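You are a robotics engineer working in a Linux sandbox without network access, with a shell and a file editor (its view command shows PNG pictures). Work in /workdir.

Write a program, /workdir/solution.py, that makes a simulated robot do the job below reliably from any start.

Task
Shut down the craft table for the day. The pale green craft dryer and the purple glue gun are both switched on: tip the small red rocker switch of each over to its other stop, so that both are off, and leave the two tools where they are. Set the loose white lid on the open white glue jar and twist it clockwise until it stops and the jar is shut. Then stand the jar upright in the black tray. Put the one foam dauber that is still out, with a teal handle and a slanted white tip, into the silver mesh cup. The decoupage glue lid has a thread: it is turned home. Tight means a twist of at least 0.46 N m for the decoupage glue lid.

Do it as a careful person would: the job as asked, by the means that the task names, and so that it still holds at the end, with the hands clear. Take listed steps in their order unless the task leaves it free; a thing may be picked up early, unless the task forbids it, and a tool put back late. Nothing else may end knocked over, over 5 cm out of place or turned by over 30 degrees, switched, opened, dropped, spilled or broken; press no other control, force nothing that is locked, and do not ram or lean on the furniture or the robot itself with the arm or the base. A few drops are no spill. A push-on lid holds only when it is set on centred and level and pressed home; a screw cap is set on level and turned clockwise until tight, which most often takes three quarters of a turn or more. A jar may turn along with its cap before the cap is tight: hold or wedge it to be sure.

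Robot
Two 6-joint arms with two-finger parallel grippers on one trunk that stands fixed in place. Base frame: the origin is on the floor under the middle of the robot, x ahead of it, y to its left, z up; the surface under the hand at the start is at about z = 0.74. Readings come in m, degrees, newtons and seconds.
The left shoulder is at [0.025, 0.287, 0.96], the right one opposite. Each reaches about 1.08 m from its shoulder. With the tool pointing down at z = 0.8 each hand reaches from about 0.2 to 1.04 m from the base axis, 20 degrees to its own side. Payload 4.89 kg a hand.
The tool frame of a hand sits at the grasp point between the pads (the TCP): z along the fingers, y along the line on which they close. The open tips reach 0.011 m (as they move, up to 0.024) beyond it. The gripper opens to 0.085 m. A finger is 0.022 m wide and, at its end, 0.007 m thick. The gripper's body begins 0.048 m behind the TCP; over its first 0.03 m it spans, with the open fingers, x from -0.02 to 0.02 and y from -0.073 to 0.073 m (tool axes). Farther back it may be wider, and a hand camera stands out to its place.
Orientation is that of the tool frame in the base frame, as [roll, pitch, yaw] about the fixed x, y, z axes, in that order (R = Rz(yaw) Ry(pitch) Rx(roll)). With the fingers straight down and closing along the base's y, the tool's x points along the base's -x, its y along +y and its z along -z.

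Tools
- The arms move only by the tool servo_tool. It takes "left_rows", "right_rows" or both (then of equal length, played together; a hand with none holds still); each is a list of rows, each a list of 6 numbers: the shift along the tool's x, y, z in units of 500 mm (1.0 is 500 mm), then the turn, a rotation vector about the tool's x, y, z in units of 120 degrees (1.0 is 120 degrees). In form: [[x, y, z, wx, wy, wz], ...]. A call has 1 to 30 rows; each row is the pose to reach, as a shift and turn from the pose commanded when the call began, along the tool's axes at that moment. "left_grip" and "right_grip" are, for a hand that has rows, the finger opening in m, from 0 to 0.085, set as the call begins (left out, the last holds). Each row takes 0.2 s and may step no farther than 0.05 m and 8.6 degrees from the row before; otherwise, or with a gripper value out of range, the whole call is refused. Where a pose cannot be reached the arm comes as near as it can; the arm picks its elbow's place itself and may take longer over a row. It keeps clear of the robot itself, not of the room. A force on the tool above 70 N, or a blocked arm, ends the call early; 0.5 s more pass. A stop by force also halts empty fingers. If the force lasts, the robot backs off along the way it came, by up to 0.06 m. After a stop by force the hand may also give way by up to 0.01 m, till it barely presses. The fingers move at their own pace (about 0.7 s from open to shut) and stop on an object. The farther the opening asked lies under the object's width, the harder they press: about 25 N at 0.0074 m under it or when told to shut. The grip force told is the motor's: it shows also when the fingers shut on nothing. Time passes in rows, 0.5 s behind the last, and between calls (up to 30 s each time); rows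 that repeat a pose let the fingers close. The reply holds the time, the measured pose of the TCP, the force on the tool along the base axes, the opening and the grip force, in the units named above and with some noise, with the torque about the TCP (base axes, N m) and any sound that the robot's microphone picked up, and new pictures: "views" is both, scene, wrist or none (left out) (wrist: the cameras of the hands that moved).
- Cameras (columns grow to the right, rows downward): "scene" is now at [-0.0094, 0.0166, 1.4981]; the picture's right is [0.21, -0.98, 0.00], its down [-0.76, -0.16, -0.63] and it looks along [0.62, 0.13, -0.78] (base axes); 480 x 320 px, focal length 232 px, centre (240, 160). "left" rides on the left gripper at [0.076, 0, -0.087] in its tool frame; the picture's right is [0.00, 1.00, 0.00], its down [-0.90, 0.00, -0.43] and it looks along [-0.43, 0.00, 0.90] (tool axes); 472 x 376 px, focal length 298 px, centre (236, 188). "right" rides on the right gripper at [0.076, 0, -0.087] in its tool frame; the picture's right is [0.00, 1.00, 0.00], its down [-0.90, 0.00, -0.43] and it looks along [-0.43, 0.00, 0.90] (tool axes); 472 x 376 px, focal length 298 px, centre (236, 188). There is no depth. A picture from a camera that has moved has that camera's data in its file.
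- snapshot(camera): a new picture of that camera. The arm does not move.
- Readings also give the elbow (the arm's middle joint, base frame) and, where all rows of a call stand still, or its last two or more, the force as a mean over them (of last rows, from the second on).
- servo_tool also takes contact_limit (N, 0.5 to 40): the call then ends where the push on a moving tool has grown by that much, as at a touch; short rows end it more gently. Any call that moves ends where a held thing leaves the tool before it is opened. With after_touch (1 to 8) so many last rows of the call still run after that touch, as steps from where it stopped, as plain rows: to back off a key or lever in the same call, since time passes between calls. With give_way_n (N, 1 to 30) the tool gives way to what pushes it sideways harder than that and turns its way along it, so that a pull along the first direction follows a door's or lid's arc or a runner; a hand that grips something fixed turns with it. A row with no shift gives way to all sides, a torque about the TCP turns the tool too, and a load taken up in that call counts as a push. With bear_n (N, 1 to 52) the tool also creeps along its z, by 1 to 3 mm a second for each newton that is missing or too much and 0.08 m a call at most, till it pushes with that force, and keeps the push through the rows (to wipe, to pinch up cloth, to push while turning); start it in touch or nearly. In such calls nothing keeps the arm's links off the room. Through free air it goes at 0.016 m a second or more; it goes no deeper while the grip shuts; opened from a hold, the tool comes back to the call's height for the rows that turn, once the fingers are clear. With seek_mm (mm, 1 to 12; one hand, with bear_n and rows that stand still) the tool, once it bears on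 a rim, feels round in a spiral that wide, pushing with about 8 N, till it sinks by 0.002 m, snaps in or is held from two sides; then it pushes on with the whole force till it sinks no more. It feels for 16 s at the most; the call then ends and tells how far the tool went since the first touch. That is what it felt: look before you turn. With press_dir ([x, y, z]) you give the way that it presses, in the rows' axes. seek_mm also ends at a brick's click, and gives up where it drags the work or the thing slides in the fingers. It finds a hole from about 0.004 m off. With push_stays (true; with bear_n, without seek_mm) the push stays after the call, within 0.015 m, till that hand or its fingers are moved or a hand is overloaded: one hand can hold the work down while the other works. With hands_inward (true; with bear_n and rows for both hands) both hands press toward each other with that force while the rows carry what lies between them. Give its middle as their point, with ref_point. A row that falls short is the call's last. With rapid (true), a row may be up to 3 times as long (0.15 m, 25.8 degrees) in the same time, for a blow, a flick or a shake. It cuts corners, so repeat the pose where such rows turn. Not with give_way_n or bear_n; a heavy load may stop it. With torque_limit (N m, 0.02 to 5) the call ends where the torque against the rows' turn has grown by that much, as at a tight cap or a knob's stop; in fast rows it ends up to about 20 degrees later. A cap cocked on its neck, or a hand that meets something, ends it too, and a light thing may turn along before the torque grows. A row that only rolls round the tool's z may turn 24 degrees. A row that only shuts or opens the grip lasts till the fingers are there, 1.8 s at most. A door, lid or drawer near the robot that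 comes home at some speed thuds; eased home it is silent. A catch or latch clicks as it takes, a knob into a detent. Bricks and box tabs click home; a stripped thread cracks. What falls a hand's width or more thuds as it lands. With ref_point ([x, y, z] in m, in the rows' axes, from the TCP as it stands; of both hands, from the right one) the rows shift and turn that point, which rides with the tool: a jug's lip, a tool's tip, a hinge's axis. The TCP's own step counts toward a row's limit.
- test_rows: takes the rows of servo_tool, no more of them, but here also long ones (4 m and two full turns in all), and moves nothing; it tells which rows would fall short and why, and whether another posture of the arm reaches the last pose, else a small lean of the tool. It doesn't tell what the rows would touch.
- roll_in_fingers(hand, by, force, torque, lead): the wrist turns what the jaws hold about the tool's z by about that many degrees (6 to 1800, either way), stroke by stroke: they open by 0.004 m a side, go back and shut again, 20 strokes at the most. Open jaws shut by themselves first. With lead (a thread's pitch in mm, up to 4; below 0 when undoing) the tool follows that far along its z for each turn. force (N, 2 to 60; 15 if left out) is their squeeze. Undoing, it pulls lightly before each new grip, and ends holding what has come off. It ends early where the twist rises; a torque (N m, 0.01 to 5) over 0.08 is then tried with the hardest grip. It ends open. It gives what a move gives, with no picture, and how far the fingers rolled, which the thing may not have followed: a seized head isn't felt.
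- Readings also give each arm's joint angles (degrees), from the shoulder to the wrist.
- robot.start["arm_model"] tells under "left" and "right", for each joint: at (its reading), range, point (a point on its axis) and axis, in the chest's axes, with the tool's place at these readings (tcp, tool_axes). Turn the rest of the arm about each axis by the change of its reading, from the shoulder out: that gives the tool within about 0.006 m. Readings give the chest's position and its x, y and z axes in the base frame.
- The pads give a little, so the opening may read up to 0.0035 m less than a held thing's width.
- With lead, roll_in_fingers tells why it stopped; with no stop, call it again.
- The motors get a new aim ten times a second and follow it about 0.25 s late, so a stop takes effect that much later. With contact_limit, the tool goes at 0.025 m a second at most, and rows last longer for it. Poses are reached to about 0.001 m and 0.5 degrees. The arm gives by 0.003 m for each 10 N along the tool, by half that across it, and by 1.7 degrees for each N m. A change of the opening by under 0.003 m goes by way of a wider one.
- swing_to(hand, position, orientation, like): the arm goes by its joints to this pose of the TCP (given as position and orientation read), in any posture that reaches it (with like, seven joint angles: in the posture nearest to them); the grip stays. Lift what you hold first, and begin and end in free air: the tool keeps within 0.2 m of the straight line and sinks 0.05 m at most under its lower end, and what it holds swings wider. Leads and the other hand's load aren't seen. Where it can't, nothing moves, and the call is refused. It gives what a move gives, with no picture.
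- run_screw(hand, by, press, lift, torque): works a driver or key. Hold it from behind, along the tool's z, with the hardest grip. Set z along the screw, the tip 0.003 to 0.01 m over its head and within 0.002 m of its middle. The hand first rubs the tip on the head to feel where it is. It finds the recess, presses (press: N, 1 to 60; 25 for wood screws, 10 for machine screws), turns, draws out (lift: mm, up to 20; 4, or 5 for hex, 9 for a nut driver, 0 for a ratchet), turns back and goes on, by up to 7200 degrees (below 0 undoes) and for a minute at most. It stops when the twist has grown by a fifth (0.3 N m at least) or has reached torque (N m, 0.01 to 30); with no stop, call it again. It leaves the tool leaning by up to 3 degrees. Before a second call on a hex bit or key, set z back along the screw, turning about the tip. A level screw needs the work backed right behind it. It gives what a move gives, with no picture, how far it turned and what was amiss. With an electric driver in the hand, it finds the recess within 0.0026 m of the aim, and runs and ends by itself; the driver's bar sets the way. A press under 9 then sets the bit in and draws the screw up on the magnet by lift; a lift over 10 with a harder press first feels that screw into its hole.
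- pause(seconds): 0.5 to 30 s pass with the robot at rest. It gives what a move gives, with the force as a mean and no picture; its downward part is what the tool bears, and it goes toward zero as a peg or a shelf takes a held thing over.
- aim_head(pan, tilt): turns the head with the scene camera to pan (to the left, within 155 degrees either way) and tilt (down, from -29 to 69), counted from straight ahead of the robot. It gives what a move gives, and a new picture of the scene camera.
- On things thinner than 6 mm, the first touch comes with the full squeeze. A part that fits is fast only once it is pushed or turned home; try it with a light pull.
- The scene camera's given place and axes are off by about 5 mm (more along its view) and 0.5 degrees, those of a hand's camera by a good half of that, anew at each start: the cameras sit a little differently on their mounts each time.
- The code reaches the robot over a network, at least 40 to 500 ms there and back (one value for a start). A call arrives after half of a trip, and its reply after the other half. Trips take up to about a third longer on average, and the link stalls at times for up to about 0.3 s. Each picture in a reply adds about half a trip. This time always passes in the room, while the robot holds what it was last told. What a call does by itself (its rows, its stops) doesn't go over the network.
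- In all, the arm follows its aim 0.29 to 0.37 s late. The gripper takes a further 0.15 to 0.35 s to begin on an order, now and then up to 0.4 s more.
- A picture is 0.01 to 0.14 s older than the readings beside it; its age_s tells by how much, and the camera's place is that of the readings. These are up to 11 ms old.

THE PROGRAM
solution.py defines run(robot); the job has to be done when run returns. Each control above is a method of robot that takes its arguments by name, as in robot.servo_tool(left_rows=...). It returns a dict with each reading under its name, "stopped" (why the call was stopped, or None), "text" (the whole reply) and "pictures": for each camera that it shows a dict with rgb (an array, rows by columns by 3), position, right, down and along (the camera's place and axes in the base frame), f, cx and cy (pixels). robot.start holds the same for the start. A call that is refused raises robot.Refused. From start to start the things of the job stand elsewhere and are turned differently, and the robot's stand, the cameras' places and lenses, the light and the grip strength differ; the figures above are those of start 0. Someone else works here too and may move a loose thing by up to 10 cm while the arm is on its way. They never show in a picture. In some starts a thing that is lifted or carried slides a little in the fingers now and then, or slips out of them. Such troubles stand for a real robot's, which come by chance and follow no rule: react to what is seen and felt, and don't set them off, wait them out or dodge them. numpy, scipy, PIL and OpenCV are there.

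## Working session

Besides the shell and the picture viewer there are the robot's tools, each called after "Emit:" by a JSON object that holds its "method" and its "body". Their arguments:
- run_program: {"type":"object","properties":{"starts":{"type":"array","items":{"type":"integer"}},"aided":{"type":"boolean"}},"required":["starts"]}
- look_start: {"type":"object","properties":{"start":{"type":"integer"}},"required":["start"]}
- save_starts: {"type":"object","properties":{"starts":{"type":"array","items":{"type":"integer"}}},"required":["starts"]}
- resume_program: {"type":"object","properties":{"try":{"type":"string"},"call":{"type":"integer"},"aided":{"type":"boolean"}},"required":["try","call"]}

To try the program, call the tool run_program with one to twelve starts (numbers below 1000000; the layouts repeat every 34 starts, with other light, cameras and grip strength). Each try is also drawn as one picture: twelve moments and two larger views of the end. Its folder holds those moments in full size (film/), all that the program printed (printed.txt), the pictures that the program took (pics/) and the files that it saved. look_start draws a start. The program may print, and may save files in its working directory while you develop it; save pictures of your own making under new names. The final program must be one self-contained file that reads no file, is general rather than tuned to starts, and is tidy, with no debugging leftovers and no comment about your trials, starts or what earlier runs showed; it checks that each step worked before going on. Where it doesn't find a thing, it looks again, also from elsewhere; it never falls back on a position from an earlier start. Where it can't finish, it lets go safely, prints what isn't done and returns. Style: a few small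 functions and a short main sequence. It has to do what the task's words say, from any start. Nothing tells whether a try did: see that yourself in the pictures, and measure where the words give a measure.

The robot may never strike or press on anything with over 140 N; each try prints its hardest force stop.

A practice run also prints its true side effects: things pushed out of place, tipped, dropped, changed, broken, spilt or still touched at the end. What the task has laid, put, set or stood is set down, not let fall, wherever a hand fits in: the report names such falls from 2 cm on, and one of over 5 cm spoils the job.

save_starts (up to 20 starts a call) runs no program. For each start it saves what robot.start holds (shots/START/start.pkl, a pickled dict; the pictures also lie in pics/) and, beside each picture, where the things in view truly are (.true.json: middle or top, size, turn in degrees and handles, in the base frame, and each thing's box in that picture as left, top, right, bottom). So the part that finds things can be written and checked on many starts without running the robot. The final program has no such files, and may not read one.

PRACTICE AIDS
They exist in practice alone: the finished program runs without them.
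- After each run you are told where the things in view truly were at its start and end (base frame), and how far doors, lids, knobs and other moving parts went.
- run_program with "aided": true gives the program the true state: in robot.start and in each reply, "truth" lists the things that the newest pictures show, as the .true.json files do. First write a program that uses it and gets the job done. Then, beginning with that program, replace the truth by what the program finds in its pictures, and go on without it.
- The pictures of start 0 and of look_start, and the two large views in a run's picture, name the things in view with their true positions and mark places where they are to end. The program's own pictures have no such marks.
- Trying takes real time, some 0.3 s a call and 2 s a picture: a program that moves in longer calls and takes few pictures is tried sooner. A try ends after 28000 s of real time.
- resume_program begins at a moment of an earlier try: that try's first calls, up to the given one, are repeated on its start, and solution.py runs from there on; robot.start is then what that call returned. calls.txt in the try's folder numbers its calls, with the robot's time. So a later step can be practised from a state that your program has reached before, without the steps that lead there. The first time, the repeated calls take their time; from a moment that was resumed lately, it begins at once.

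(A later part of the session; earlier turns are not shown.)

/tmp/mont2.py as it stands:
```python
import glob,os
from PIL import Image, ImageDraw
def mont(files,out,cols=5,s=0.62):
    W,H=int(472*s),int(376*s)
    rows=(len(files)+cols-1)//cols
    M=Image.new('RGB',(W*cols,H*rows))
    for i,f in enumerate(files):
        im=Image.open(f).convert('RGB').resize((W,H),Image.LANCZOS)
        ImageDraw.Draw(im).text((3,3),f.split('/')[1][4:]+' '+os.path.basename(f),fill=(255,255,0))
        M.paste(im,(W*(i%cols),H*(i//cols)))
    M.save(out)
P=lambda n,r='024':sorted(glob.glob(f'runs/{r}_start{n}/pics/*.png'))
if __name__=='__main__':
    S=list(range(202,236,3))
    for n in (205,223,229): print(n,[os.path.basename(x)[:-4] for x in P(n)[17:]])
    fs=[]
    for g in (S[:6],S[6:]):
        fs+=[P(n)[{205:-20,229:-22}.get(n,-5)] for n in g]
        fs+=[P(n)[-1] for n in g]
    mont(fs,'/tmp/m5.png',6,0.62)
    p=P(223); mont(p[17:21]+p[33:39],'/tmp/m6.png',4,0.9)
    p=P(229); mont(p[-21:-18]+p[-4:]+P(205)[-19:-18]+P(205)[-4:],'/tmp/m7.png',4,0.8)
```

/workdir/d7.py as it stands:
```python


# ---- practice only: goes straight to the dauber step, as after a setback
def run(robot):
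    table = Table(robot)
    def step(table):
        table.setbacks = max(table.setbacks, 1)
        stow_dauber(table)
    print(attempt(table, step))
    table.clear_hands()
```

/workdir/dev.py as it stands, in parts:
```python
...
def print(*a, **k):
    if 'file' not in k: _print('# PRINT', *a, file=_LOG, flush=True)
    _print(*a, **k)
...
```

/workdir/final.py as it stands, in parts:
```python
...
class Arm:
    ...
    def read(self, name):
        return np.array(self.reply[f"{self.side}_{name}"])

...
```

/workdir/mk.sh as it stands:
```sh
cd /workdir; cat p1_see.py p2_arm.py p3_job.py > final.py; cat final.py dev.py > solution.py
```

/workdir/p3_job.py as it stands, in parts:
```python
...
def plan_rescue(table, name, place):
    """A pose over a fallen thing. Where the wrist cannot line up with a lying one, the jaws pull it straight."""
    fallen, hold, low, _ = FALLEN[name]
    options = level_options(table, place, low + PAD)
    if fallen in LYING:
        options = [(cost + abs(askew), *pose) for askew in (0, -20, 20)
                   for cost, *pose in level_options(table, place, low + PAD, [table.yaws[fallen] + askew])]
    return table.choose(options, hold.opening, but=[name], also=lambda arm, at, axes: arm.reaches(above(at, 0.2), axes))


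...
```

```bash
cd /workdir; cp final.py solution.py; R=$(ls runs | tail -1); echo $R; grep -v "survey" runs/$R/log.txt | grep -v "spot .* None" | sed 's/  */ /g' | cut -c1-150 | head -90
```

```text
036_start311
# spot dryer [ 0.8932 -0.2767 0.803 ] 9 score 0.74
# spot gun [ 0.9685 -0.0554 0.754 ] -1 score 0.51
# spot capped jar [ 0.3612 -0.08 0.841 ] score 0.94
# spot cup [0.8185 0.1892 0.843 ] score 0.79
# spot blue tub [0.9114 0.1477 0.78 ] score 0.91
# spot dauber [ 0.6466 -0.3452 0.766 ] score 0.79
# spot lying dauber [ 0.6371 -0.3467 0.7555] -175 score 0.84
# choose right [ 0.6371 -0.3467 0.768 ] yaw/lean/roll -155 0 0 cpu 0.0
32 r move<travel<approach<stand_up<stow_dauber<step [ 0.4137 -0.3875 0.9991] F [-0.9 0.1 -0.3] Tz 0.01 w 0.0853 0.0 
33 r move<travel<approach<stand_up<stow_dauber<step [ 0.6213 -0.3561 0.9706] F [ 0.8 -0.6 0.9] Tz 0.06 w 0.0853 0.1 
34 r move<travel<approach<stand_up<stow_dauber<step [ 0.6191 -0.3575 0.8805] F [-0.1 0.7 -0.1] Tz -0.01 w 0.0853 0.0 
35 r look<approach<stand_up<stow_dauber<step [ 0.6192 -0.3575 0.8806] F [ 0.4 -0.5 0.1] Tz 0.01 w 0.0853 0.0 
# spot lying dauber [ 0.6372 -0.3465 0.7555] -175 score 0.79
# choose right [ 0.562 -0.174 0.764] yaw/lean/roll 180 55 180 cpu 0.0
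36 r move<settle<take<carry<stand_up<stow_dauber<step [ 0.6374 -0.3441 0.7667] F [-0.3 -0.7 -0.9] Tz 0.02 w 0.0552 0.1 
37 r move<settle<take<carry<stand_up<stow_dauber<step [ 0.6369 -0.3469 0.7678] F [ 0.2 0.1 -0.3] Tz 0.05 w 0.0552 0.0 
38 r grip<take<carry<stand_up<stow_dauber<step [ 0.637 -0.3469 0.7679] F [-0.3 1.2 0.8] Tz 0.01 w 0.0357 42.5 
39 r move<travel<carry<stand_up<stow_dauber<step [ 0.6342 -0.3478 0.9077] F [-0.1 -1.1 -0.8] Tz 0.05 w 0.0236 0.2 heard: thud 
# PRINT Setback: it slipped out of the fingers
# spot dryer [ 0.8939 -0.2765 0.803 ] 7 score 0.7
# spot gun [ 0.9682 -0.0552 0.754 ] -1 score 0.51
# spot capped jar [ 0.3608 -0.0801 0.841 ] score 0.76
# spot cup [0.8166 0.1895 0.843 ] score 0.77
# spot blue tub [0.9122 0.147 0.78 ] score 0.91
# spot dauber [ 0.6418 -0.3508 0.766 ] score 0.8
# spot lying dauber [ 0.6366 -0.3438 0.7555] -120 score 0.82
# choose right [ 0.6366 -0.3438 0.768 ] yaw/lean/roll -120 0 0 cpu 0.0
75 r move<travel<approach<stand_up<stow_dauber<step [ 0.4175 -0.391 1.0016] F [-0.3 0.3 0.1] Tz -0.03 w 0.0851 0.1 
76 r move<travel<approach<stand_up<stow_dauber<step [ 0.628 -0.3602 0.9717] F [-0.2 -0.1 -0.4] Tz 0.0 w 0.0851 0.0 
77 r move<travel<approach<stand_up<stow_dauber<step [ 0.6273 -0.3621 0.8789] F [ 0.1 -0.7 -0.1] Tz -0.03 w 0.0851 0.0 
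78 r look<approach<stand_up<stow_dauber<step [ 0.6273 -0.362 0.8792] F [-0.2 -0.5 -0.4] Tz -0.04 w 0.0851 0.1 
# spot lying dauber [ 0.636 -0.3449 0.7555] -119 score 0.84
# choose right [ 0.562 -0.174 0.764] yaw/lean/roll -120 55 180 cpu 0.0
79 r move<settle<take<carry<stand_up<stow_dauber<step [ 0.6351 -0.3451 0.7674] F [0.1 0.6 0.2] Tz -0.03 w 0.055 0.1 
80 r move<settle<take<carry<stand_up<stow_dauber<step [ 0.6354 -0.3447 0.7675] F [-0.6 -0.1 0.5] Tz -0.01 w 0.055 0.0 
81 r grip<take<carry<stand_up<stow_dauber<step [ 0.6354 -0.3447 0.7676] F [-0.1 -0.6 0.2] Tz 0.01 w 0.0309 42.1 
82 r move<travel<carry<stand_up<stow_dauber<step [ 0.635 -0.3435 0.907 ] F [-0.3 0. -0.3] Tz 0.03 w 0.0309 42.9 
83 r move<travel<carry<stand_up<stow_dauber<step [ 0.5076 -0.2591 0.9359] F [-0.7 -0.4 -0.3] Tz 0.03 w 0.0309 42.8 
84 r move<travel<carry<stand_up<stow_dauber<step [ 0.5609 -0.173 0.9069] F [-0.3 1.2 0.4] Tz -0.02 w 0.0309 43.0 
85 r move<travel<carry<stand_up<stow_dauber<step [ 0.5621 -0.1743 0.8177] F [-0.2 1.1 -0.2] Tz 0.02 w 0.0309 43.2 
86 r move<carry<stand_up<stow_dauber<step [ 0.5625 -0.174 0.7721] F [-0.2 -0.2 0.1] Tz 0.01 w 0.0309 43.3 stopped in row 14 (right hand): the force on
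87 r grip<carry<stand_up<stow_dauber<step [ 0.5625 -0.174 0.7721] F [-0.2 -0.1 0.1] Tz -0.02 w 0.055 0.0 
88 r move<settle<take<carry<stand_up<stow_dauber<step [ 0.5591 -0.18 0.7661] F [ 0.1 0.4 -0.6] Tz 0.03 w 0.055 0.1 
89 r grip<take<carry<stand_up<stow_dauber<step [ 0.5592 -0.18 0.766 ] F [-0.2 0.5 0.2] Tz 0.0 w 0.0309 42.8 
90 r move<travel<carry<stand_up<stow_dauber<step [ 0.5601 -0.1811 0.8271] F [ 0.3 0. -0.8] Tz 0.03 w 0.0309 42.2 
91 r move<travel<carry<stand_up<stow_dauber<step [ 0.5655 -0.1661 0.8275] F [ 0.3 -0.9 -0.1] Tz 0.01 w 0.0309 42.8 
92 r move<travel<carry<stand_up<stow_dauber<step [ 0.5654 -0.1663 0.8161] F [ 0.2 -0.3 -0.2] Tz 0.0 w 0.0309 43.0 
93 r move<carry<stand_up<stow_dauber<step [ 0.5667 -0.1657 0.7694] F [0.9 0.1 0.8] Tz 0.02 w 0.0309 42.7 stopped in row 14 (right hand): the force on 
94 r grip<carry<stand_up<stow_dauber<step [ 0.5667 -0.1657 0.7694] F [-0.7 0.4 -0.6] Tz 0.02 w 0.0558 0.0 
95 r grip<stand_up<stow_dauber<step [ 0.5667 -0.1657 0.7694] F [-0.3 0.2 -0.3] Tz 0.02 w 0.0852 0.0 
96 r move<stand_up<stow_dauber<step [ 0.5664 -0.1649 0.8905] F [ 0.5 0.1 -0.7] Tz -0.01 w 0.0852 0.1 
# spot dryer [ 0.8937 -0.2767 0.803 ] 7 score 0.67
# spot gun [ 0.9684 -0.0551 0.754 ] -1 score 0.51
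# spot capped jar [ 0.361 -0.0796 0.841 ] score 0.79
# spot cup [0.8179 0.1895 0.843 ] score 0.78
# spot blue tub [0.9129 0.1472 0.78 ] score 0.91
# spot dauber [ 0.5611 -0.175 0.766 ] score 0.58
129 l move<travel<approach<look_into_cup<stow_dauber<step [0.8164 0.191 0.9679] F [0. 0.5 0.5] Tz 0.01 w 0.0849 0.1 
130 l look<approach<look_into_cup<stow_dauber<step [0.8163 0.1911 0.9679] F [-0.4 0.5 -0.7] Tz -0.02 w 0.0849 0.1 
# spot cup [0.8182 0.1887 0.843 ] score 0.79
# choose left [0.8392 0.1771 0.837 ] yaw/lean/roll -29 0 0 cpu 0.2
# choose left [ 0.5651 -0.175 0.833 ] yaw/lean/roll 1 0 0 cpu 0.0
131 l move<travel<approach<fetch_dauber<stow_dauber<step [ 0.5039 -0.1755 0.9684] F [-0.1 0.5 -0.5] Tz 0.03 w 0.0849 0.1 
132 l move<travel<approach<fetch_dauber<stow_dauber<step [ 0.5044 -0.1748 0.8984] F [ 0.6 0.5 -0.4] Tz 0.0 w 0.0849 0.1 
133 l look<approach<fetch_dauber<stow_dauber<step [ 0.5044 -0.1748 0.8985] F [1. 0. 0.1] Tz 0.03 w 0.0849 0.1 
# spot dauber [ 0.561 -0.1742 0.766 ] score 0.57
134 l move<fetch_dauber<stow_dauber<step [ 0.5637 -0.1742 0.882 ] F [ 0.3 -0.1 0.3] Tz 0.0 w 0.0849 0.0 
135 l move<settle<take<fetch_dauber<stow_dauber<step [ 0.5669 -0.1749 0.8333] F [ 0.7 0.6 -1. ] Tz 0.01 w 0.0597 0.0 
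136 l move<settle<take<fetch_dauber<stow_dauber<step [ 0.5659 -0.1738 0.8338] F [-0.2 0.5 -1.3] Tz 0.01 w 0.0597 0.0 
137 l move<settle<take<fetch_dauber<stow_dauber<step [ 0.5659 -0.1736 0.8325] F [-0.2 -0.5 -0.9] Tz -0.01 w 0.0597 0.1 
138 l grip<take<fetch_dauber<stow_dauber<step [ 0.5656 -0.1736 0.8328] F [-0.1 -0.2 0.1] Tz 0.01 w 0.0132 4.9 
139 l move<travel<stow_dauber<step [ 0.5639 -0.1731 0.9709] F [ 0.3 0.1 -0.1] Tz 0.05 w 0.0132 5.0 
140 l move<travel<stow_dauber<step [0.8411 0.1763 0.9797] F [-0.5 -0.9 -0.3] Tz 0.01 w 0.0132 4.4 
141 l move<travel<stow_dauber<step [0.8396 0.177 0.9619] F [-0.1 0.7 -0.8] Tz -0.01 w 0.0132 4.8 
142 l look<stow_dauber<step [0.8396 0.1769 0.9618] F [ 0.2 -0.3 0.9] Tz -0.02 w 0.0132 5.1 
# spot cup [0.82 0.1891 0.843 ] score 0.53
143 l move<lower_into_cup<stow_dauber<step [0.8396 0.1767 0.947 ] F [-0.3 0.4 0.2] Tz -0.01 w 0.0132 4.5 
144 l move<lower_into_cup<stow_dauber<step [0.8387 0.1766 0.8363] F [-0.7 0.6 -0.2] Tz -0.02 w 0.0132 5.2 
145 l grip<lower_into_cup<stow_dauber<step [0.8387 0.1765 0.8359] F [-0.2 0.5 -0.1] Tz 0.0 w 0.0344 0.0 
146 l move<lower_into_cup<stow_dauber<step [0.839 0.1772 0.8762] F [-0.2 -1.2 1.2] Tz -0.01 w 0.0344 0.0 
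147 l grip<lower_into_cup<stow_dauber<step [0.839 0.1772 0.8763] F [-0.8 0.2 -0.4] Tz -0.02 w 0.0002 31.0 
148 l move<lower_into_cup<stow_dauber<step [0.8407 0.1771 0.9624] F [-0.7 -1. 0.4] Tz -0.02 w 0.0002 31.0 
149 l look<stow_dauber<step [0.8407 0.177 0.9623] F [-0.3 -0.3 0. ] Tz 0.0 w 0.0002 31.0 
150 l move<travel<park<stow_dauber<step [0.8407 0.1768 0.9698] F [0.1 0.6 0.4] Tz 0.0 w 0.0002 30.7 
151 l move<travel<park<stow_dauber<step [0.3577 0.4189 1.0968] F [-0.1 0.2 0.2] Tz 0.05 w 0.0849 0.0 
# PRINT True
```

```bash
cd /workdir; python3 - <<'EOF'
s=open('p3_job.py').read()
s=s.replace('Where the wrist cannot line up with a lying one, the jaws pull it straight.','Where the wrist cannot line up with a lying one, it takes it a little askew.')
s=s.replace('for askew in (0, -20, 20)','for askew in range(-16, 17, 4)')
open('p3_job.py','w').write(s)
EOF
sh mk.sh; awk 'length>120{print FILENAME": "FNR}' final.py; cat final.py dev.py d7.py > solution.py
```

```text
(no output)
```

Emit:
{"method": "resume_program", "body": {"try": "034_start311", "call": 267}}

```text
start 311: the program ran to its end; ended at 1023 s after 111 calls; force stops 0; side effects: none; picture: runs/037_start311/film.png
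truly, at the start (base frame, m): craft dryer switch middle [0.896, -0.276, 0.801], turned to 10.0 degrees (shut -10.0, open 10.0); glue gun switch middle [0.969, -0.055, 0.753], turned to 10.0 degrees (shut -10.0, open 10.0); decoupage glue jar middle [0.554, -0.231, 0.788], turned -63.0 degrees; black drip tray top [0.361, -0.079, 0.743], turned 7.0 degrees; chisel foam dauber middle [0.502, -0.37, 0.76], turned 168.0 degrees; mesh pen cup middle [0.818, 0.189, 0.792], turned -90.0 degrees; chisel foam dauber head middle [0.505, -0.371, 0.803]; white o letter middle [0.714, -0.351, 0.743], turned -94.0 degrees; house-shaped wooden box middle [0.643, 0.161, 0.758], turned -130.0 degrees; red house plaque middle [0.639, 0.157, 0.749], turned -130.0 degrees; black candle holder middle [0.737, 0.17, 0.799], turned -90.0 degrees; white h letter middle [0.71, -0.291, 0.743], turned -87.0 degrees; masking tape roll middle [0.42, 0.1, 0.746], turned -90.0 degrees; decoupage glue lid middle [0.61, -0.07, 0.747], turned -90.0 degrees; round foam dauber head middle [0.802, 0.178, 0.804]; green o letter middle [0.71, -0.223, 0.743], turned -84.0 degrees
truly, at the end (base frame, m): glue gun switch middle [0.969, -0.055, 0.753], turned to -10.0 degrees (shut -10.0, open 10.0); decoupage glue jar middle [0.361, -0.08, 0.792], turned -56.0 degrees; black drip tray top [0.361, -0.079, 0.743], turned 7.0 degrees; chisel foam dauber middle [0.835, 0.179, 0.764], turned -34.0 degrees; mesh pen cup middle [0.82, 0.187, 0.792], turned -90.0 degrees; decoupage glue lid middle [0.361, -0.08, 0.836], turned -88.0 degrees
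truly, parts that move: craft dryer switch turns from -10 (shut) to 10 (open) degrees: 10 at the start, -10 to 10 on the way, -10 at the end; glue gun switch turns from -10 (shut) to 10 (open) degrees: 10 at the start, -10 to 10 on the way, -10 at the end; glue gun trigger turns from 0 (shut) to 16 (open) degrees: -0 at the start, -0 to -0 on the way, -0 at the end; glue stick in the gun slides from 0 (shut) to 48 (open) mm: 0 at the start, 0 to 0 on the way, 0 at the end
True
```

```bash
cd /workdir; cp final.py solution.py; R=$(ls runs | tail -1); echo $R; grep -v "survey" runs/$R/log.txt | grep -v "spot .* None" | sed 's/  */ /g' | cut -c1-150 | sed -n 6,32p
```

```text
037_start311
# spot dauber [ 0.6467 -0.345 0.766 ] score 0.79
# spot lying dauber [ 0.6397 -0.3399 0.7555] -184 score 0.84
# choose right [ 0.6397 -0.3399 0.768 ] yaw/lean/roll -168 0 0 cpu 0.1
32 r move<travel<approach<stand_up<stow_dauber<step [ 0.4138 -0.3818 0.9987] F [-0.9 0.1 -0.3] Tz 0.01 w 0.0853 0.0 
33 r move<travel<approach<stand_up<stow_dauber<step [ 0.6228 -0.345 0.9699] F [ 0.8 -0.6 0.9] Tz 0.06 w 0.0853 0.1 
34 r move<travel<approach<stand_up<stow_dauber<step [ 0.62 -0.3458 0.8811] F [-0.3 0.3 1. ] Tz 0.0 w 0.0853 0.0 
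35 r look<approach<stand_up<stow_dauber<step [ 0.6201 -0.3458 0.8812] F [ 1.1 0.4 -0.2] Tz -0.01 w 0.0853 0.1 
# spot lying dauber [ 0.637 -0.3463 0.7555] -175 score 0.79
# choose right [ 0.562 -0.174 0.764] yaw/lean/roll 135 55 180 cpu 0.0
36 r move<settle<take<carry<stand_up<stow_dauber<step [ 0.6367 -0.3457 0.7664] F [-0.3 -0.7 -0.9] Tz 0.02 w 0.0552 0.1 
37 r move<settle<take<carry<stand_up<stow_dauber<step [ 0.6367 -0.3455 0.7672] F [ 0.2 0.1 -0.3] Tz 0.05 w 0.0552 0.0 
38 r move<settle<take<carry<stand_up<stow_dauber<step [ 0.6368 -0.3455 0.7671] F [-0.3 1.2 0.8] Tz 0.04 w 0.0552 0.1 
39 r grip<take<carry<stand_up<stow_dauber<step [ 0.6368 -0.3455 0.7674] F [ 0.3 0. -0.7] Tz 0.04 w 0.0309 42.3 
40 r move<travel<carry<stand_up<stow_dauber<step [ 0.6352 -0.3443 0.9074] F [-0.4 -0.3 0.1] Tz -0.01 w 0.0309 42.8 
41 r move<travel<carry<stand_up<stow_dauber<step [ 0.5095 -0.2597 0.9363] F [ 0.6 -0.2 -0.5] Tz -0.01 w 0.0309 43.4 
42 r move<travel<carry<stand_up<stow_dauber<step [ 0.563 -0.173 0.9059] F [-1. -0.6 -0.2] Tz 0.0 w 0.0309 42.5 
43 r move<travel<carry<stand_up<stow_dauber<step [ 0.5625 -0.1745 0.8166] F [-0.9 -0.8 0.5] Tz 0.01 w 0.0309 43.2 
44 r move<carry<stand_up<stow_dauber<step [ 0.5619 -0.1751 0.7674] F [-0.1 0.2 1. ] Tz 0.01 w 0.0309 43.1 stopped in row 15 (right hand): the force on
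45 r grip<carry<stand_up<stow_dauber<step [ 0.5618 -0.1751 0.7674] F [-0.3 0. 1. ] Tz 0.0 w 0.0553 0.0 
46 r move<settle<take<carry<stand_up<stow_dauber<step [ 0.5577 -0.1692 0.767 ] F [-0.8 1.1 0.7] Tz -0.01 w 0.0553 0.0 
47 r move<settle<take<carry<stand_up<stow_dauber<step [ 0.5577 -0.1694 0.7658] F [0.4 0.2 0.1] Tz 0.02 w 0.0553 0.1 
48 r grip<take<carry<stand_up<stow_dauber<step [ 0.5576 -0.1695 0.7659] F [-0.4 0. -0.2] Tz -0.01 w 0.0309 41.5 
49 r move<travel<carry<stand_up<stow_dauber<step [ 0.5585 -0.1715 0.826 ] F [-0.9 -0.2 -0.4] Tz 0.01 w 0.0309 41.8 
50 r move<travel<carry<stand_up<stow_dauber<step [ 0.568 -0.1781 0.8278] F [-0.5 -1.1 0. ] Tz -0.02 w 0.0309 41.7 
51 r move<travel<carry<stand_up<stow_dauber<step [ 0.5682 -0.1802 0.8162] F [ 0.2 0. -0.4] Tz -0.01 w 0.0309 42.5 
52 r move<carry<stand_up<stow_dauber<step [ 0.5683 -0.1803 0.7681] F [-1. -0.3 1.6] Tz 0.04 w 0.0309 42.0 stopped in row 15 (right hand): the force on
53 r grip<carry<stand_up<stow_dauber<step [ 0.5683 -0.1803 0.7681] F [-1. 0.2 0.1] Tz -0.01 w 0.0557 0.1 
```

```bash
cd /workdir; cp final.py solution.py; cmp final.py solution.py && echo clean; grep -n "open(\|_log\|truth\|SABOT\|sleep" solution.py; awk 'length>120{print FILENAME": "FNR}' solution.py; python3 - <<'EOF'
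import ast,re
s=open('solution.py').read(); t=ast.parse(s)
names=set()
for n in ast.walk(t):
    if isinstance(n,(ast.FunctionDef,ast.ClassDef)): names.add(n.name)
    if isinstance(n,ast.Name) and isinstance(n.ctx,ast.Store): names.add(n.id)
print('used once:',[n for n in names if len(re.findall(r'\b'+n+r'\b',s))<2])
EOF
wc -l solution.py; cp final.py final_run038.py
```

```text
clean
used once: ['run']
1089 solution.py
```

Emit:
{"method": "run_program", "body": {"starts": [408,410,413,415,418,422,425,427,430,433,436,440]}}

```text
start 408: the program ran to its end; ended at 464 s after 179 calls; force stops 0; side effects: none; picture: runs/038_start408/film.png
truly, at the start (base frame, m): craft dryer switch middle [0.946, -0.226, 0.801], turned to 10.0 degrees (shut -10.0, open 10.0); glue gun switch middle [1.019, -0.005, 0.753], turned to 10.0 degrees (shut -10.0, open 10.0); decoupage glue jar middle [0.677, -0.19, 0.788], turned -31.0 degrees; black drip tray top [0.344, -0.127, 0.743], turned -135.0 degrees; chisel foam dauber middle [0.599, -0.122, 0.76], turned -133.0 degrees; mesh pen cup middle [0.868, 0.239, 0.792], turned -90.0 degrees; black candle holder middle [0.788, 0.22, 0.799], turned -90.0 degrees; house-shaped wooden box middle [0.693, 0.211, 0.758], turned -130.0 degrees; red house plaque middle [0.689, 0.207, 0.749], turned -130.0 degrees; round foam dauber head middle [0.852, 0.228, 0.804]; chisel foam dauber head middle [0.602, -0.12, 0.803]; short foam dauber head middle [0.867, 0.258, 0.793]; masking tape roll middle [0.47, 0.15, 0.746], turned -90.0 degrees; decoupage glue lid middle [0.66, -0.02, 0.747], turned -90.0 degrees; red h letter middle [0.76, 0.015, 0.743], turned -86.0 degrees; black drip tray middle [0.343,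 -0.126, 0.748], turned -135.0 degrees
truly, at the end (base frame, m): glue gun switch middle [1.019, -0.005, 0.753], turned to -10.0 degrees (shut -10.0, open 10.0); decoupage glue jar middle [0.348, -0.126, 0.792], turned -30.0 degrees; black drip tray top [0.344, -0.127, 0.743], turned -135.0 degrees; chisel foam dauber middle [0.888, 0.227, 0.764], turned -166.0 degrees; mesh pen cup middle [0.869, 0.236, 0.792], turned -93.0 degrees; decoupage glue lid middle [0.348, -0.126, 0.836], turned -79.0 degrees
truly, parts that move: craft dryer switch turns from -10 (shut) to 10 (open) degrees: 10 at the start, -10 to 10 on the way, -10 at the end; glue gun switch turns from -10 (shut) to 10 (open) degrees: 10 at the start, -10 to 10 on the way, -10 at the end; glue stick in the gun slides from 0 (shut) to 48 (open) mm: 0 at the start, 0 to 0 on the way, 0 at the end; glue gun trigger turns from 0 (shut) to 16 (open) degrees: -0 at the start, -0 to -0 on the way, -0 at the end
All done.

start 410: the program ran to its end; ended at 398 s after 184 calls; force stops 0; side effects: none; picture: runs/038_start410/film.png
truly, at the start (base frame, m): craft dryer switch middle [0.896, -0.176, 0.801], turned to 10.0 degrees (shut -10.0, open 10.0); decoupage glue jar middle [0.472, 0.013, 0.788], turned 82.0 degrees; black drip tray top [0.291, 0.03, 0.743], turned 162.0 degrees; chisel foam dauber middle [0.603, -0.146, 0.76], turned 27.0 degrees; mesh pen cup middle [0.818, 0.289, 0.792], turned -90.0 degrees; black candle holder middle [0.738, 0.27, 0.799], turned -90.0 degrees; round foam dauber head middle [0.802, 0.278, 0.804]; chisel foam dauber head middle [0.6, -0.147, 0.803]; house-shaped wooden box middle [0.643, 0.261, 0.758], turned -130.0 degrees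; short foam dauber head middle [0.817, 0.308, 0.793]; red house plaque middle [0.639, 0.257, 0.749], turned -130.0 degrees; short foam dauber middle [0.817, 0.308, 0.758], turned -90.0 degrees; paste tub lid middle [0.907, 0.25, 0.779], turned 60.0 degrees; long gingham paper middle [0.739, 0.468, 0.745]; red h letter middle [0.71, 0.065, 0.743], turned -86.0 degrees; blue paste tub middle [0.907, 0.25, 0.761], turned 60.0 degrees
truly, at the end (base frame, m): craft dryer switch middle [0.896, -0.176, 0.801], turned to -10.0 degrees (shut -10.0, open 10.0); glue gun switch middle [0.969, 0.045, 0.753], turned to -10.0 degrees (shut -10.0, open 10.0); decoupage glue jar middle [0.29, 0.028, 0.792], turned 79.0 degrees; chisel foam dauber middle [0.834, 0.277, 0.765], turned -4.0 degrees; mesh pen cup middle [0.819, 0.286, 0.792], turned -92.0 degrees; masking tape roll middle [0.42, 0.2, 0.746], turned -90.0 degrees
truly, parts that move: craft dryer switch turns from -10 (shut) to 10 (open) degrees: 10 at the start, -10 to 10 on the way, -10 at the end; glue gun switch turns from -10 (shut) to 10 (open) degrees: 10 at the start, -10 to 10 on the way, -10 at the end; glue stick in the gun slides from 0 (shut) to 48 (open) mm: 0 at the start, 0 to 0 on the way, 0 at the end; glue gun trigger turns from 0 (shut) to 16 (open) degrees: -0 at the start, -0 to -0 on the way, -0 at the end
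All done.

start 413: the program ran to its end; ended at 455 s after 188 calls; force stops 0; side effects: none; picture: runs/038_start413/film.png
truly, at the start (base frame, m): craft dryer switch middle [0.896, -0.276, 0.801], turned to 10.0 degrees (shut -10.0, open 10.0); glue gun switch middle [0.969, -0.055, 0.753], turned to 10.0 degrees (shut -10.0, open 10.0); decoupage glue jar middle [0.554, -0.231, 0.788], turned -63.0 degrees; black drip tray top [0.361, -0.079, 0.743], turned 7.0 degrees; chisel foam dauber middle [0.502, -0.37, 0.76], turned 168.0 degrees; mesh pen cup middle [0.818, 0.189, 0.792], turned -90.0 degrees; chisel foam dauber head middle [0.505, -0.371, 0.803]; house-shaped wooden box middle [0.643, 0.161, 0.758], turned -130.0 degrees; red house plaque middle [0.639, 0.157, 0.749], turned -130.0 degrees; black candle holder middle [0.738, 0.17, 0.799], turned -90.0 degrees; masking tape roll middle [0.42, 0.1, 0.746], turned -90.0 degrees; round foam dauber head middle [0.802, 0.178, 0.804]; decoupage glue lid middle [0.61, -0.07, 0.747], turned -90.0 degrees; red h letter middle [0.71, -0.035, 0.743], turned -86.0 degrees; short foam dauber head middle [0.817, 0.208, 0.793]; white o letter middle [0.714, -0.351, 0.743], turned -94.0 degrees
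truly, at the end (base frame, m): glue gun switch middle [0.969, -0.055, 0.753], turned to -10.0 degrees (shut -10.0, open 10.0); decoupage glue jar middle [0.359, -0.083, 0.792], turned -63.0 degrees; black drip tray top [0.361, -0.079, 0.743], turned 7.0 degrees; chisel foam dauber middle [0.839, 0.181, 0.766], turned -136.0 degrees; mesh pen cup middle [0.82, 0.185, 0.792], turned -93.0 degrees; decoupage glue lid middle [0.359, -0.083, 0.836], turned -80.0 degrees
truly, parts that move: craft dryer switch turns from -10 (shut) to 10 (open) degrees: 10 at the start, -10 to 10 on the way, -10 at the end; glue gun switch turns from -10 (shut) to 10 (open) degrees: 10 at the start, -10 to 10 on the way, -10 at the end; glue gun trigger turns from 0 (shut) to 16 (open) degrees: -0 at the start, -0 to -0 on the way, -0 at the end; glue stick in the gun slides from 0 (shut) to 48 (open) mm: 0 at the start, 0 to 0 on the way, 0 at the end
All done.

start 415: the program ran to its end; ended at 407 s after 193 calls; force stops 0; side effects: none; picture: runs/038_start415/film.png
truly, at the start (base frame, m): craft dryer switch middle [0.896, -0.176, 0.801], turned to 10.0 degrees (shut -10.0, open 10.0); glue gun switch middle [0.969, 0.045, 0.753], turned to 10.0 degrees (shut -10.0, open 10.0); decoupage glue jar middle [0.495, 0.087, 0.788], turned -29.0 degrees; black drip tray top [0.297, 0.132, 0.743], turned -8.0 degrees; chisel foam dauber middle [0.621, -0.053, 0.76], turned -172.0 degrees; mesh pen cup middle [0.818, 0.289, 0.792], turned -90.0 degrees; chisel foam dauber head middle [0.625, -0.053, 0.803]; masking tape roll middle [0.42, 0.2, 0.746], turned -90.0 degrees; house-shaped wooden box middle [0.643, 0.261, 0.758], turned -130.0 degrees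; red house plaque middle [0.639, 0.257, 0.749], turned -130.0 degrees; black candle holder middle [0.738, 0.27, 0.799], turned -90.0 degrees; white o letter middle [0.714, -0.251, 0.743], turned -94.0 degrees; white h letter middle [0.71, -0.191, 0.743], turned -87.0 degrees; round foam dauber head middle [0.802, 0.278, 0.804]; green o letter middle [0.71, -0.123, 0.743], turned -84.0 degrees; decoupage glue lid middle [0.61, 0.03, 0.747], turned -90.0 degrees
truly, at the end (base frame, m): glue gun switch middle [0.969, 0.045, 0.753], turned to -10.0 degrees (shut -10.0, open 10.0); decoupage glue jar middle [0.292, 0.13, 0.792], turned -28.0 degrees; chisel foam dauber middle [0.843, 0.282, 0.764], turned 157.0 degrees; mesh pen cup middle [0.824, 0.288, 0.792], turned -89.0 degrees; decoupage glue lid middle [0.292, 0.13, 0.836], turned -80.0 degrees; masking tape roll middle [0.42, 0.2, 0.746], turned -90.0 degrees
truly, parts that move: craft dryer switch turns from -10 (shut) to 10 (open) degrees: 10 at the start, -10 to 10 on the way, -10 at the end; glue gun switch turns from -10 (shut) to 10 (open) degrees: 10 at the start, -10 to 10 on the way, -10 at the end; glue stick in the gun slides from 0 (shut) to 48 (open) mm: 0 at the start, 0 to 0 on the way, 0 at the end; glue gun trigger turns from 0 (shut) to 16 (open) degrees: -0 at the start, -0 to -0 on the way, -0 at the end
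All done.

start 418: the program ran to its end; ended at 393 s after 177 calls; force stops 0; side effects: none; picture: runs/038_start418/film.png
truly, at the start (base frame, m): craft dryer switch middle [0.896, -0.176, 0.801], turned to 10.0 degrees (shut -10.0, open 10.0); glue gun switch middle [0.969, 0.045, 0.753], turned to 10.0 degrees (shut -10.0, open 10.0); decoupage glue jar middle [0.522, -0.144, 0.788], turned -10.0 degrees; black drip tray top [0.306, -0.029, 0.743], turned 161.0 degrees; chisel foam dauber middle [0.65, -0.053, 0.76], turned 48.0 degrees; mesh pen cup middle [0.818, 0.289, 0.792], turned -90.0 degrees; house-shaped wooden box middle [0.643, 0.261, 0.758], turned -130.0 degrees; black candle holder middle [0.738, 0.27, 0.799], turned -90.0 degrees; red house plaque middle [0.639, 0.257, 0.749], turned -130.0 degrees; round foam dauber head middle [0.802, 0.278, 0.804]; decoupage glue lid middle [0.61, 0.03, 0.747], turned -90.0 degrees; chisel foam dauber head middle [0.647, -0.056, 0.803]; masking tape roll middle [0.42, 0.2, 0.746], turned -90.0 degrees; red h letter middle [0.71, 0.065, 0.743], turned -86.0 degrees; short foam dauber head middle [0.817, 0.308, 0.793]; red o letter middle [0.714, 0.005, 0.743], turned -95.0 degrees
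truly, at the end (base frame, m): craft dryer switch middle [0.896, -0.176, 0.801], turned to -10.0 degrees (shut -10.0, open 10.0); decoupage glue jar middle [0.304, -0.028, 0.792], turned -10.0 degrees; chisel foam dauber middle [0.838, 0.275, 0.764], turned 7.0 degrees; mesh pen cup middle [0.822, 0.286, 0.792], turned -90.0 degrees; masking tape roll middle [0.42, 0.2, 0.746], turned -90.0 degrees
truly, parts that move: craft dryer switch turns from -10 (shut) to 10 (open) degrees: 10 at the start, -10 to 10 on the way, -10 at the end; glue gun switch turns from -10 (shut) to 10 (open) degrees: 10 at the start, -10 to 10 on the way, -10 at the end; glue stick in the gun slides from 0 (shut) to 48 (open) mm: 0 at the start, 0 to 0 on the way, 0 at the end; glue gun trigger turns from 0 (shut) to 16 (open) degrees: -0 at the start, -0 to -0 on the way, -0 at the end
All done.

start 422: the program ran to its end; ended at 418 s after 176 calls; force stops 0; side effects: none; picture: runs/038_start422/film.png
truly, at the start (base frame, m): craft dryer switch middle [0.896, -0.276, 0.801], turned to 10.0 degrees (shut -10.0, open 10.0); glue gun switch middle [0.969, -0.055, 0.753], turned to 10.0 degrees (shut -10.0, open 10.0); decoupage glue jar middle [0.535, -0.09, 0.788], turned 25.0 degrees; black drip tray top [0.326, -0.17, 0.743], turned 146.0 degrees; chisel foam dauber middle [0.497, -0.378, 0.76], turned -60.0 degrees; mesh pen cup middle [0.818, 0.189, 0.792], turned -90.0 degrees; chisel foam dauber head middle [0.495, -0.375, 0.803]; house-shaped wooden box middle [0.643, 0.161, 0.758], turned -130.0 degrees; red house plaque middle [0.639, 0.157, 0.749], turned -130.0 degrees; black candle holder middle [0.737, 0.17, 0.799], turned -90.0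 degrees; masking tape roll middle [0.42, 0.1, 0.746], turned -90.0 degrees; decoupage glue lid middle [0.61, -0.07, 0.747], turned -90.0 degrees; white o letter middle [0.714, -0.351, 0.743], turned -94.0 degrees; round foam dauber head middle [0.802, 0.178, 0.804]; red h letter middle [0.71, -0.035, 0.743], turned -86.0 degrees; white h letter middle [0.71, -0.291, 0.743], turned -87.0 degrees
truly, at the end (base frame, m): craft dryer switch middle [0.896, -0.276, 0.801], turned to -10.0 degrees (shut -10.0, open 10.0); glue gun switch middle [0.969, -0.055, 0.753], turned to -10.0 degrees (shut -10.0, open 10.0); decoupage glue jar middle [0.323, -0.167, 0.792], turned 26.0 degrees; black drip tray top [0.326, -0.17, 0.743], turned 146.0 degrees; chisel foam dauber middle [0.836, 0.171, 0.764], turned 8.0 degrees; mesh pen cup middle [0.821, 0.185, 0.792], turned -95.0 degrees; decoupage glue lid middle [0.323, -0.167, 0.836], turned -80.0 degrees; black drip tray middle [0.327, -0.169, 0.748], turned 146.0 degrees
truly, parts that move: craft dryer switch turns from -10 (shut) to 10 (open) degrees: 10 at the start, -10 to 10 on the way, -10 at the end; glue gun switch turns from -10 (shut) to 10 (open) degrees: 10 at the start, -10 to 10 on the way, -10 at the end; glue gun trigger turns from 0 (shut) to 16 (open) degrees: -0 at the start, -0 to -0 on the way, -0 at the end; glue stick in the gun slides from 0 (shut) to 48 (open) mm: 0 at the start, 0 to 0 on the way, 0 at the end
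All done.

start 425: the program ran to its end; ended at 439 s after 183 calls; force stops 0; side effects: none; picture: runs/038_start425/film.png
truly, at the start (base frame, m): craft dryer switch middle [0.896, -0.176, 0.801], turned to 10.0 degrees (shut -10.0, open 10.0); glue gun switch middle [0.969, 0.045, 0.753], turned to 10.0 degrees (shut -10.0, open 10.0); decoupage glue jar middle [0.505, -0.019, 0.788], turned -98.0 degrees; black drip tray top [0.332, -0.009, 0.743], turned -69.0 degrees; chisel foam dauber middle [0.514, -0.22, 0.76], turned -26.0 degrees; mesh pen cup middle [0.818, 0.289, 0.792], turned -90.0 degrees; chisel foam dauber head middle [0.511, -0.218, 0.803]; house-shaped wooden box middle [0.643, 0.261, 0.758], turned -130.0 degrees; red house plaque middle [0.639, 0.257, 0.749], turned -130.0 degrees; black candle holder middle [0.738, 0.27, 0.799], turned -90.0 degrees; white o letter middle [0.714, -0.251, 0.743], turned -94.0 degrees; masking tape roll middle [0.42, 0.2, 0.746], turned -90.0 degrees; round foam dauber head middle [0.802, 0.278, 0.804]; white h letter middle [0.71, -0.191, 0.743], turned -87.0 degrees; decoupage glue lid middle [0.61, 0.03, 0.747], turned -90.0 degrees; red h letter middle [0.71, 0.065, 0.743], turned -86.0 degrees
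truly, at the end (base frame, m): craft dryer switch middle [0.896, -0.176, 0.801], turned to -10.0 degrees (shut -10.0, open 10.0); decoupage glue jar middle [0.329, -0.005, 0.792], turned -98.0 degrees; chisel foam dauber middle [0.84, 0.278, 0.764], turned -56.0 degrees; mesh pen cup middle [0.822, 0.288, 0.792], turned -89.0 degrees; masking tape roll middle [0.42, 0.2, 0.746], turned -90.0 degrees
truly, parts that move: craft dryer switch turns from -10 (shut) to 10 (open) degrees: 10 at the start, -10 to 10 on the way, -10 at the end; glue gun switch turns from -10 (shut) to 10 (open) degrees: 10 at the start, -10 to 10 on the way, -10 at the end; glue stick in the gun slides from 0 (shut) to 48 (open) mm: 0 at the start, 0 to 0 on the way, 0 at the end; glue gun trigger turns from 0 (shut) to 16 (open) degrees: -0 at the start, -0 to -0 on the way, -0 at the end
All done.

start 427: the program ran to its end; ended at 626 s after 276 calls; force stops 0; side effects: none; picture: runs/038_start427/film.png
truly, at the start (base frame, m): craft dryer switch middle [0.896, -0.076, 0.801], turned to 10.0 degrees (shut -10.0, open 10.0); glue gun switch middle [0.969, 0.145, 0.753], turned to 10.0 degrees (shut -10.0, open 10.0); decoupage glue jar middle [0.628, -0.038, 0.788], turned 0.0 degrees; black drip tray top [0.464, -0.005, 0.743], turned 18.0 degrees; chisel foam dauber middle [0.603, -0.131, 0.76], turned -135.0 degrees; mesh pen cup middle [0.818, 0.389, 0.792], turned -90.0 degrees; chisel foam dauber head middle [0.606, -0.129, 0.803]; house-shaped wooden box middle [0.643, 0.361, 0.758], turned -130.0 degrees; red house plaque middle [0.639, 0.357, 0.749], turned -130.0 degrees; masking tape roll middle [0.42, 0.3, 0.746], turned -90.0 degrees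; black candle holder middle [0.738, 0.37, 0.799], turned -90.0 degrees; decoupage glue lid middle [0.61, 0.13, 0.747], turned -90.0 degrees; white o letter middle [0.714, -0.151, 0.743], turned -94.0 degrees; round foam dauber head middle [0.802, 0.378, 0.804]; black drip tray middle [0.464, -0.007, 0.748], turned 18.0 degrees; white h letter middle [0.71, -0.091, 0.743], turned -87.0 degrees
truly, at the end (base frame, m): glue gun switch middle [0.969, 0.145, 0.753], turned to -10.0 degrees (shut -10.0, open 10.0); decoupage glue jar middle [0.465, -0.01, 0.792], turned 0.0 degrees; chisel foam dauber middle [0.839, 0.378, 0.764], turned -166.0 degrees; mesh pen cup middle [0.821, 0.385, 0.792], turned -93.0 degrees; masking tape roll middle [0.42, 0.3, 0.746], turned -90.0 degrees; house-shaped wooden box middle [0.643, 0.361, 0.758], turned -130.0 degrees; red house plaque middle [0.639, 0.357, 0.749], turned -130.0 degrees
truly, parts that move: craft dryer switch turns from -10 (shut) to 10 (open) degrees: 10 at the start, -10 to 10 on the way, -10 at the end; glue gun switch turns from -10 (shut) to 10 (open) degrees: 10 at the start, -10 to 10 on the way, -10 at the end; glue stick in the gun slides from 0 (shut) to 48 (open) mm: 0 at the start, 0 to 0 on the way, 0 at the end; glue gun trigger turns from 0 (shut) to 16 (open) degrees: -0 at the start, -0 to -0 on the way, -0 at the end; top left craft chest drawer slides from 0 (shut) to 343 (open) mm: 0 at the start, 0 to 0 on the way, 0 at the end
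Setback: its lamp is still lit
Setback: its lamp is still lit
All done.

start 430: the program ran to its end; ended at 433 s after 184 calls; force stops 0; side effects: none; picture: runs/038_start430/film.png
truly, at the start (base frame, m): craft dryer switch middle [0.896, -0.226, 0.801], turned to 10.0 degrees (shut -10.0, open 10.0); glue gun switch middle [0.969, -0.005, 0.753], turned to 10.0 degrees (shut -10.0, open 10.0); decoupage glue jar middle [0.497, -0.13, 0.788], turned 66.0 degrees; black drip tray top [0.294, 0.176, 0.743], turned 176.0 degrees; chisel foam dauber middle [0.571, -0.078, 0.76], turned -2.0 degrees; mesh pen cup middle [1.032, 0.225, 0.792], turned 89.0 degrees; chisel foam dauber head middle [0.567, -0.078, 0.803]; house-shaped wooden box middle [0.643, 0.211, 0.758], turned -130.0 degrees; red house plaque middle [0.639, 0.207, 0.749], turned -130.0 degrees; masking tape roll middle [0.42, 0.15, 0.746], turned -90.0 degrees; black candle holder middle [0.738, 0.22, 0.799], turned -90.0 degrees; white h letter middle [0.71, -0.241, 0.743], turned -87.0 degrees; white o letter middle [0.714, -0.301, 0.743], turned -94.0 degrees; green o letter middle [0.71, -0.173, 0.743], turned -84.0 degrees; green h letter middle [0.714, -0.113, 0.743], turned -92.0 degrees; decoupage glue lid middle [0.61, -0.02, 0.747], turned -90.0 degrees
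truly, at the end (base frame, m): decoupage glue jar middle [0.29, 0.178, 0.792], turned 67.0 degrees; chisel foam dauber middle [1.018, 0.234, 0.764], turned -12.0 degrees; mesh pen cup middle [1.035, 0.226, 0.792], turned 91.0 degrees; decoupage glue lid middle [0.29, 0.178, 0.836], turned -79.0 degrees; black drip tray middle [0.294, 0.177, 0.748], turned 176.0 degrees; masking tape roll middle [0.42, 0.15, 0.746], turned -90.0 degrees
truly, parts that move: craft dryer switch turns from -10 (shut) to 10 (open) degrees: 10 at the start, -10 to 10 on the way, -10 at the end; glue gun switch turns from -10 (shut) to 10 (open) degrees: 10 at the start, -10 to 10 on the way, -10 at the end; glue stick in the gun slides from 0 (shut) to 48 (open) mm: 0 at the start, 0 to 0 on the way, 0 at the end; glue gun trigger turns from 0 (shut) to 16 (open) degrees: -0 at the start, -0 to -0 on the way, -0 at the end
All done.

start 433: the program ran to its end; ended at 563 s after 231 calls; force stops 0; side effects: none; picture: runs/038_start433/film.png
truly, at the start (base frame, m): craft dryer switch middle [0.896, -0.226, 0.801], turned to 10.0 degrees (shut -10.0, open 10.0); glue gun switch middle [0.969, -0.005, 0.753], turned to 10.0 degrees (shut -10.0, open 10.0); decoupage glue jar middle [0.546, -0.2, 0.788], turned -132.0 degrees; black drip tray top [0.341, -0.1, 0.743], turned 65.0 degrees; chisel foam dauber middle [0.499, -0.075, 0.76], turned -148.0 degrees; mesh pen cup middle [1.038, 0.237, 0.792], turned -174.0 degrees; black candle holder middle [0.738, 0.22, 0.799], turned -90.0 degrees; house-shaped wooden box middle [0.643, 0.211, 0.758], turned -130.0 degrees; red house plaque middle [0.639, 0.207, 0.749], turned -130.0 degrees; long gingham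 paper middle [0.739, 0.418, 0.745]; white o letter middle [0.714, -0.301, 0.743], turned -94.0 degrees; paste tub lid middle [0.907, 0.2, 0.779], turned 60.0 degrees; plywood gift tag middle [0.881, -0.655, 0.952], turned -88.0 degrees; masking tape roll middle [0.42, 0.15, 0.746], turned -90.0 degrees; white h letter middle [0.71, -0.241, 0.743], turned -87.0 degrees; red h letter middle [0.71, 0.015, 0.743], turned -86.0 degrees
truly, at the end (base frame, m): decoupage glue jar middle [0.342, -0.103, 0.792], turned -132.0 degrees; black drip tray top [0.341, -0.1, 0.743], turned 65.0 degrees; chisel foam dauber middle [1.033, 0.218, 0.764], turned -86.0 degrees; mesh pen cup middle [1.036, 0.236, 0.792], turned -174.0 degrees; decoupage glue lid middle [0.342, -0.103, 0.836], turned -80.0 degrees
truly, parts that move: craft dryer switch turns from -10 (shut) to 10 (open) degrees: 10 at the start, -10 to 10 on the way, -10 at the end; glue gun switch turns from -10 (shut) to 10 (open) degrees: 10 at the start, -10 to 10 on the way, -10 at the end; glue gun trigger turns from 0 (shut) to 16 (open) degrees: -0 at the start, -0 to -0 on the way, -0 at the end; glue stick in the gun slides from 0 (shut) to 48 (open) mm: 0 at the start, 0 to 0 on the way, 0 at the end
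Setback: its lamp is still lit
All done.

start 436: the program ran to its end; ended at 411 s after 186 calls; force stops 0; side effects: none; picture: runs/038_start436/film.png
truly, at the start (base frame, m): craft dryer switch middle [0.946, -0.226, 0.801], turned to 10.0 degrees (shut -10.0, open 10.0); glue gun switch middle [1.019, -0.005, 0.753], turned to 10.0 degrees (shut -10.0, open 10.0); decoupage glue jar middle [0.521, -0.113, 0.788], turned 89.0 degrees; black drip tray top [0.339, -0.153, 0.743], turned -150.0 degrees; chisel foam dauber middle [0.548, -0.191, 0.76], turned 138.0 degrees; mesh pen cup middle [0.868, 0.239, 0.792], turned -90.0 degrees; chisel foam dauber head middle [0.55, -0.194, 0.803]; white o letter middle [0.764, -0.301, 0.743], turned -94.0 degrees; white h letter middle [0.76, -0.241, 0.743], turned -87.0 degrees; masking tape roll middle [0.47, 0.15, 0.746], turned -90.0 degrees; house-shaped wooden box middle [0.693, 0.211, 0.758], turned -130.0 degrees; plywood gift tag middle [0.931, -0.655, 0.952], turned -88.0 degrees; green o letter middle [0.76, -0.173, 0.743], turned -84.0 degrees; red house plaque middle [0.689, 0.207, 0.749], turned -130.0 degrees; decoupage glue lid middle [0.66, -0.02, 0.747], turned -90.0 degrees; black candle holder middle [0.788, 0.22, 0.799], turned -90.0 degrees
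truly, at the end (base frame, m): glue gun switch middle [1.019, -0.005, 0.753], turned to -10.0 degrees (shut -10.0, open 10.0); decoupage glue jar middle [0.341, -0.148, 0.792], turned 88.0 degrees; black drip tray top [0.339, -0.153, 0.743], turned -150.0 degrees; chisel foam dauber middle [0.888, 0.226, 0.764], turned 106.0 degrees; mesh pen cup middle [0.871, 0.236, 0.792], turned -91.0 degrees; decoupage glue lid middle [0.341, -0.148, 0.836], turned -80.0 degrees; black drip tray middle [0.338, -0.152, 0.748], turned -150.0 degrees
truly, parts that move: craft dryer switch turns from -10 (shut) to 10 (open) degrees: 10 at the start, -10 to 10 on the way, -10 at the end; glue gun switch turns from -10 (shut) to 10 (open) degrees: 10 at the start, -10 to 10 on the way, -10 at the end; glue gun trigger turns from 0 (shut) to 16 (open) degrees: -0 at the start, -0 to -0 on the way, -0 at the end; glue stick in the gun slides from 0 (shut) to 48 (open) mm: 0 at the start, 0 to 0 on the way, 0 at the end
All done.

start 440: the program ran to its end; ended at 413 s after 195 calls; force stops 0; side effects: none; picture: runs/038_start440/film.png
truly, at the start (base frame, m): craft dryer switch middle [0.896, -0.276, 0.801], turned to 10.0 degrees (shut -10.0, open 10.0); glue gun switch middle [0.969, -0.055, 0.753], turned to 10.0 degrees (shut -10.0, open 10.0); decoupage glue jar middle [0.468, -0.121, 0.788], turned 9.0 degrees; black drip tray top [0.279, 0.021, 0.743], turned 10.0 degrees; chisel foam dauber middle [0.552, -0.16, 0.76], turned -117.0 degrees; mesh pen cup middle [0.818, 0.189, 0.792], turned -90.0 degrees; house-shaped wooden box middle [0.643, 0.161, 0.758], turned -130.0 degrees; red house plaque middle [0.639, 0.157, 0.749], turned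 -130.0 degrees; black candle holder middle [0.737, 0.17, 0.799], turned -90.0 degrees; masking tape roll middle [0.42, 0.1, 0.746], turned -90.0 degrees; chisel foam dauber head middle [0.554, -0.157, 0.803]; round foam dauber head middle [0.802, 0.178, 0.804]; decoupage glue lid middle [0.61, -0.07, 0.747], turned -90.0 degrees; red h letter middle [0.71, -0.035, 0.743], turned -86.0 degrees; short foam dauber head middle [0.817, 0.208, 0.793]; round foam dauber middle [0.802, 0.178, 0.759], turned -90.0 degrees
truly, at the end (base frame, m): glue gun switch middle [0.969, -0.055, 0.753], turned to -10.0 degrees (shut -10.0, open 10.0); decoupage glue jar middle [0.282, 0.02, 0.792], turned -1.0 degrees; chisel foam dauber middle [0.841, 0.179, 0.764], turned -150.0 degrees; mesh pen cup middle [0.821, 0.185, 0.792], turned -93.0 degrees
truly, parts that move: craft dryer switch turns from -10 (shut) to 10 (open) degrees: 10 at the start, -10 to 10 on the way, -10 at the end; glue gun switch turns from -10 (shut) to 10 (open) degrees: 10 at the start, -10 to 10 on the way, -10 at the end; glue stick in the gun slides from 0 (shut) to 48 (open) mm: 0 at the start, 0 to 0 on the way, 0 at the end; glue gun trigger turns from 0 (shut) to 16 (open) degrees: -0 at the start, -0 to -0 on the way, -0 at the end
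All done.
```

```bash
cd /workdir; cmp final.py solution.py && cmp final_run038.py solution.py && echo clean; python3 - <<'EOF'
import sys,os; sys.path.insert(0,'/tmp')
from mont2 import *
S=[408,410,413,415,418,422,425,427,430,433,436,440]
fs=[]
for g in (S[:6],S[6:]):
    fs+=[P(n,'038')[-6 if n in (430,433) else -5] for n in g]
    fs+=[P(n,'038')[-1] for n in g]
mont(fs,'/tmp/m5.png',6,0.62)
for n in (427,433): print(n,[os.path.basename(x)[:-4] for x in P(n,'038')[17:]])
EOF
```

```text
clean
427 ['046_right', '057_right', '065_left', '076_left', '081_left', '083_left', '085_left', '088_left', '090_left', '093_left', '095_left', '100_right', '102_right', '104_right', '107_right', '109_right', '111_right', '113_right', '119_left', '129_left', '134_left', '136_left', '138_left', '140_left', '143_left', '147_left', '149_left', '152_right', '155_right', '157_right', '159_right', '161_right', '163_right', '166_right', '171_left', '180_left', '185_left', '192_left', '199_left', '210_right', '216_right', '270_right', '273_right', '285_right', '289_right', '295_left', '298_left', '307_left', '314_left']
433 ['046_right', '057_right', '064_left', '075_left', '080_left', '083_left', '085_left', '087_left', '090_left', '092_left', '094_left', '099_right', '101_right', '104_right', '106_right', '108_right', '111_right', '113_right', '120_right', '130_right', '137_right', '143_right', '152_right', '161_left', '164_left', '220_right', '223_right', '237_right', '241_right', '246_left', '248_left', '252_left', '261_left', '269_left']
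```

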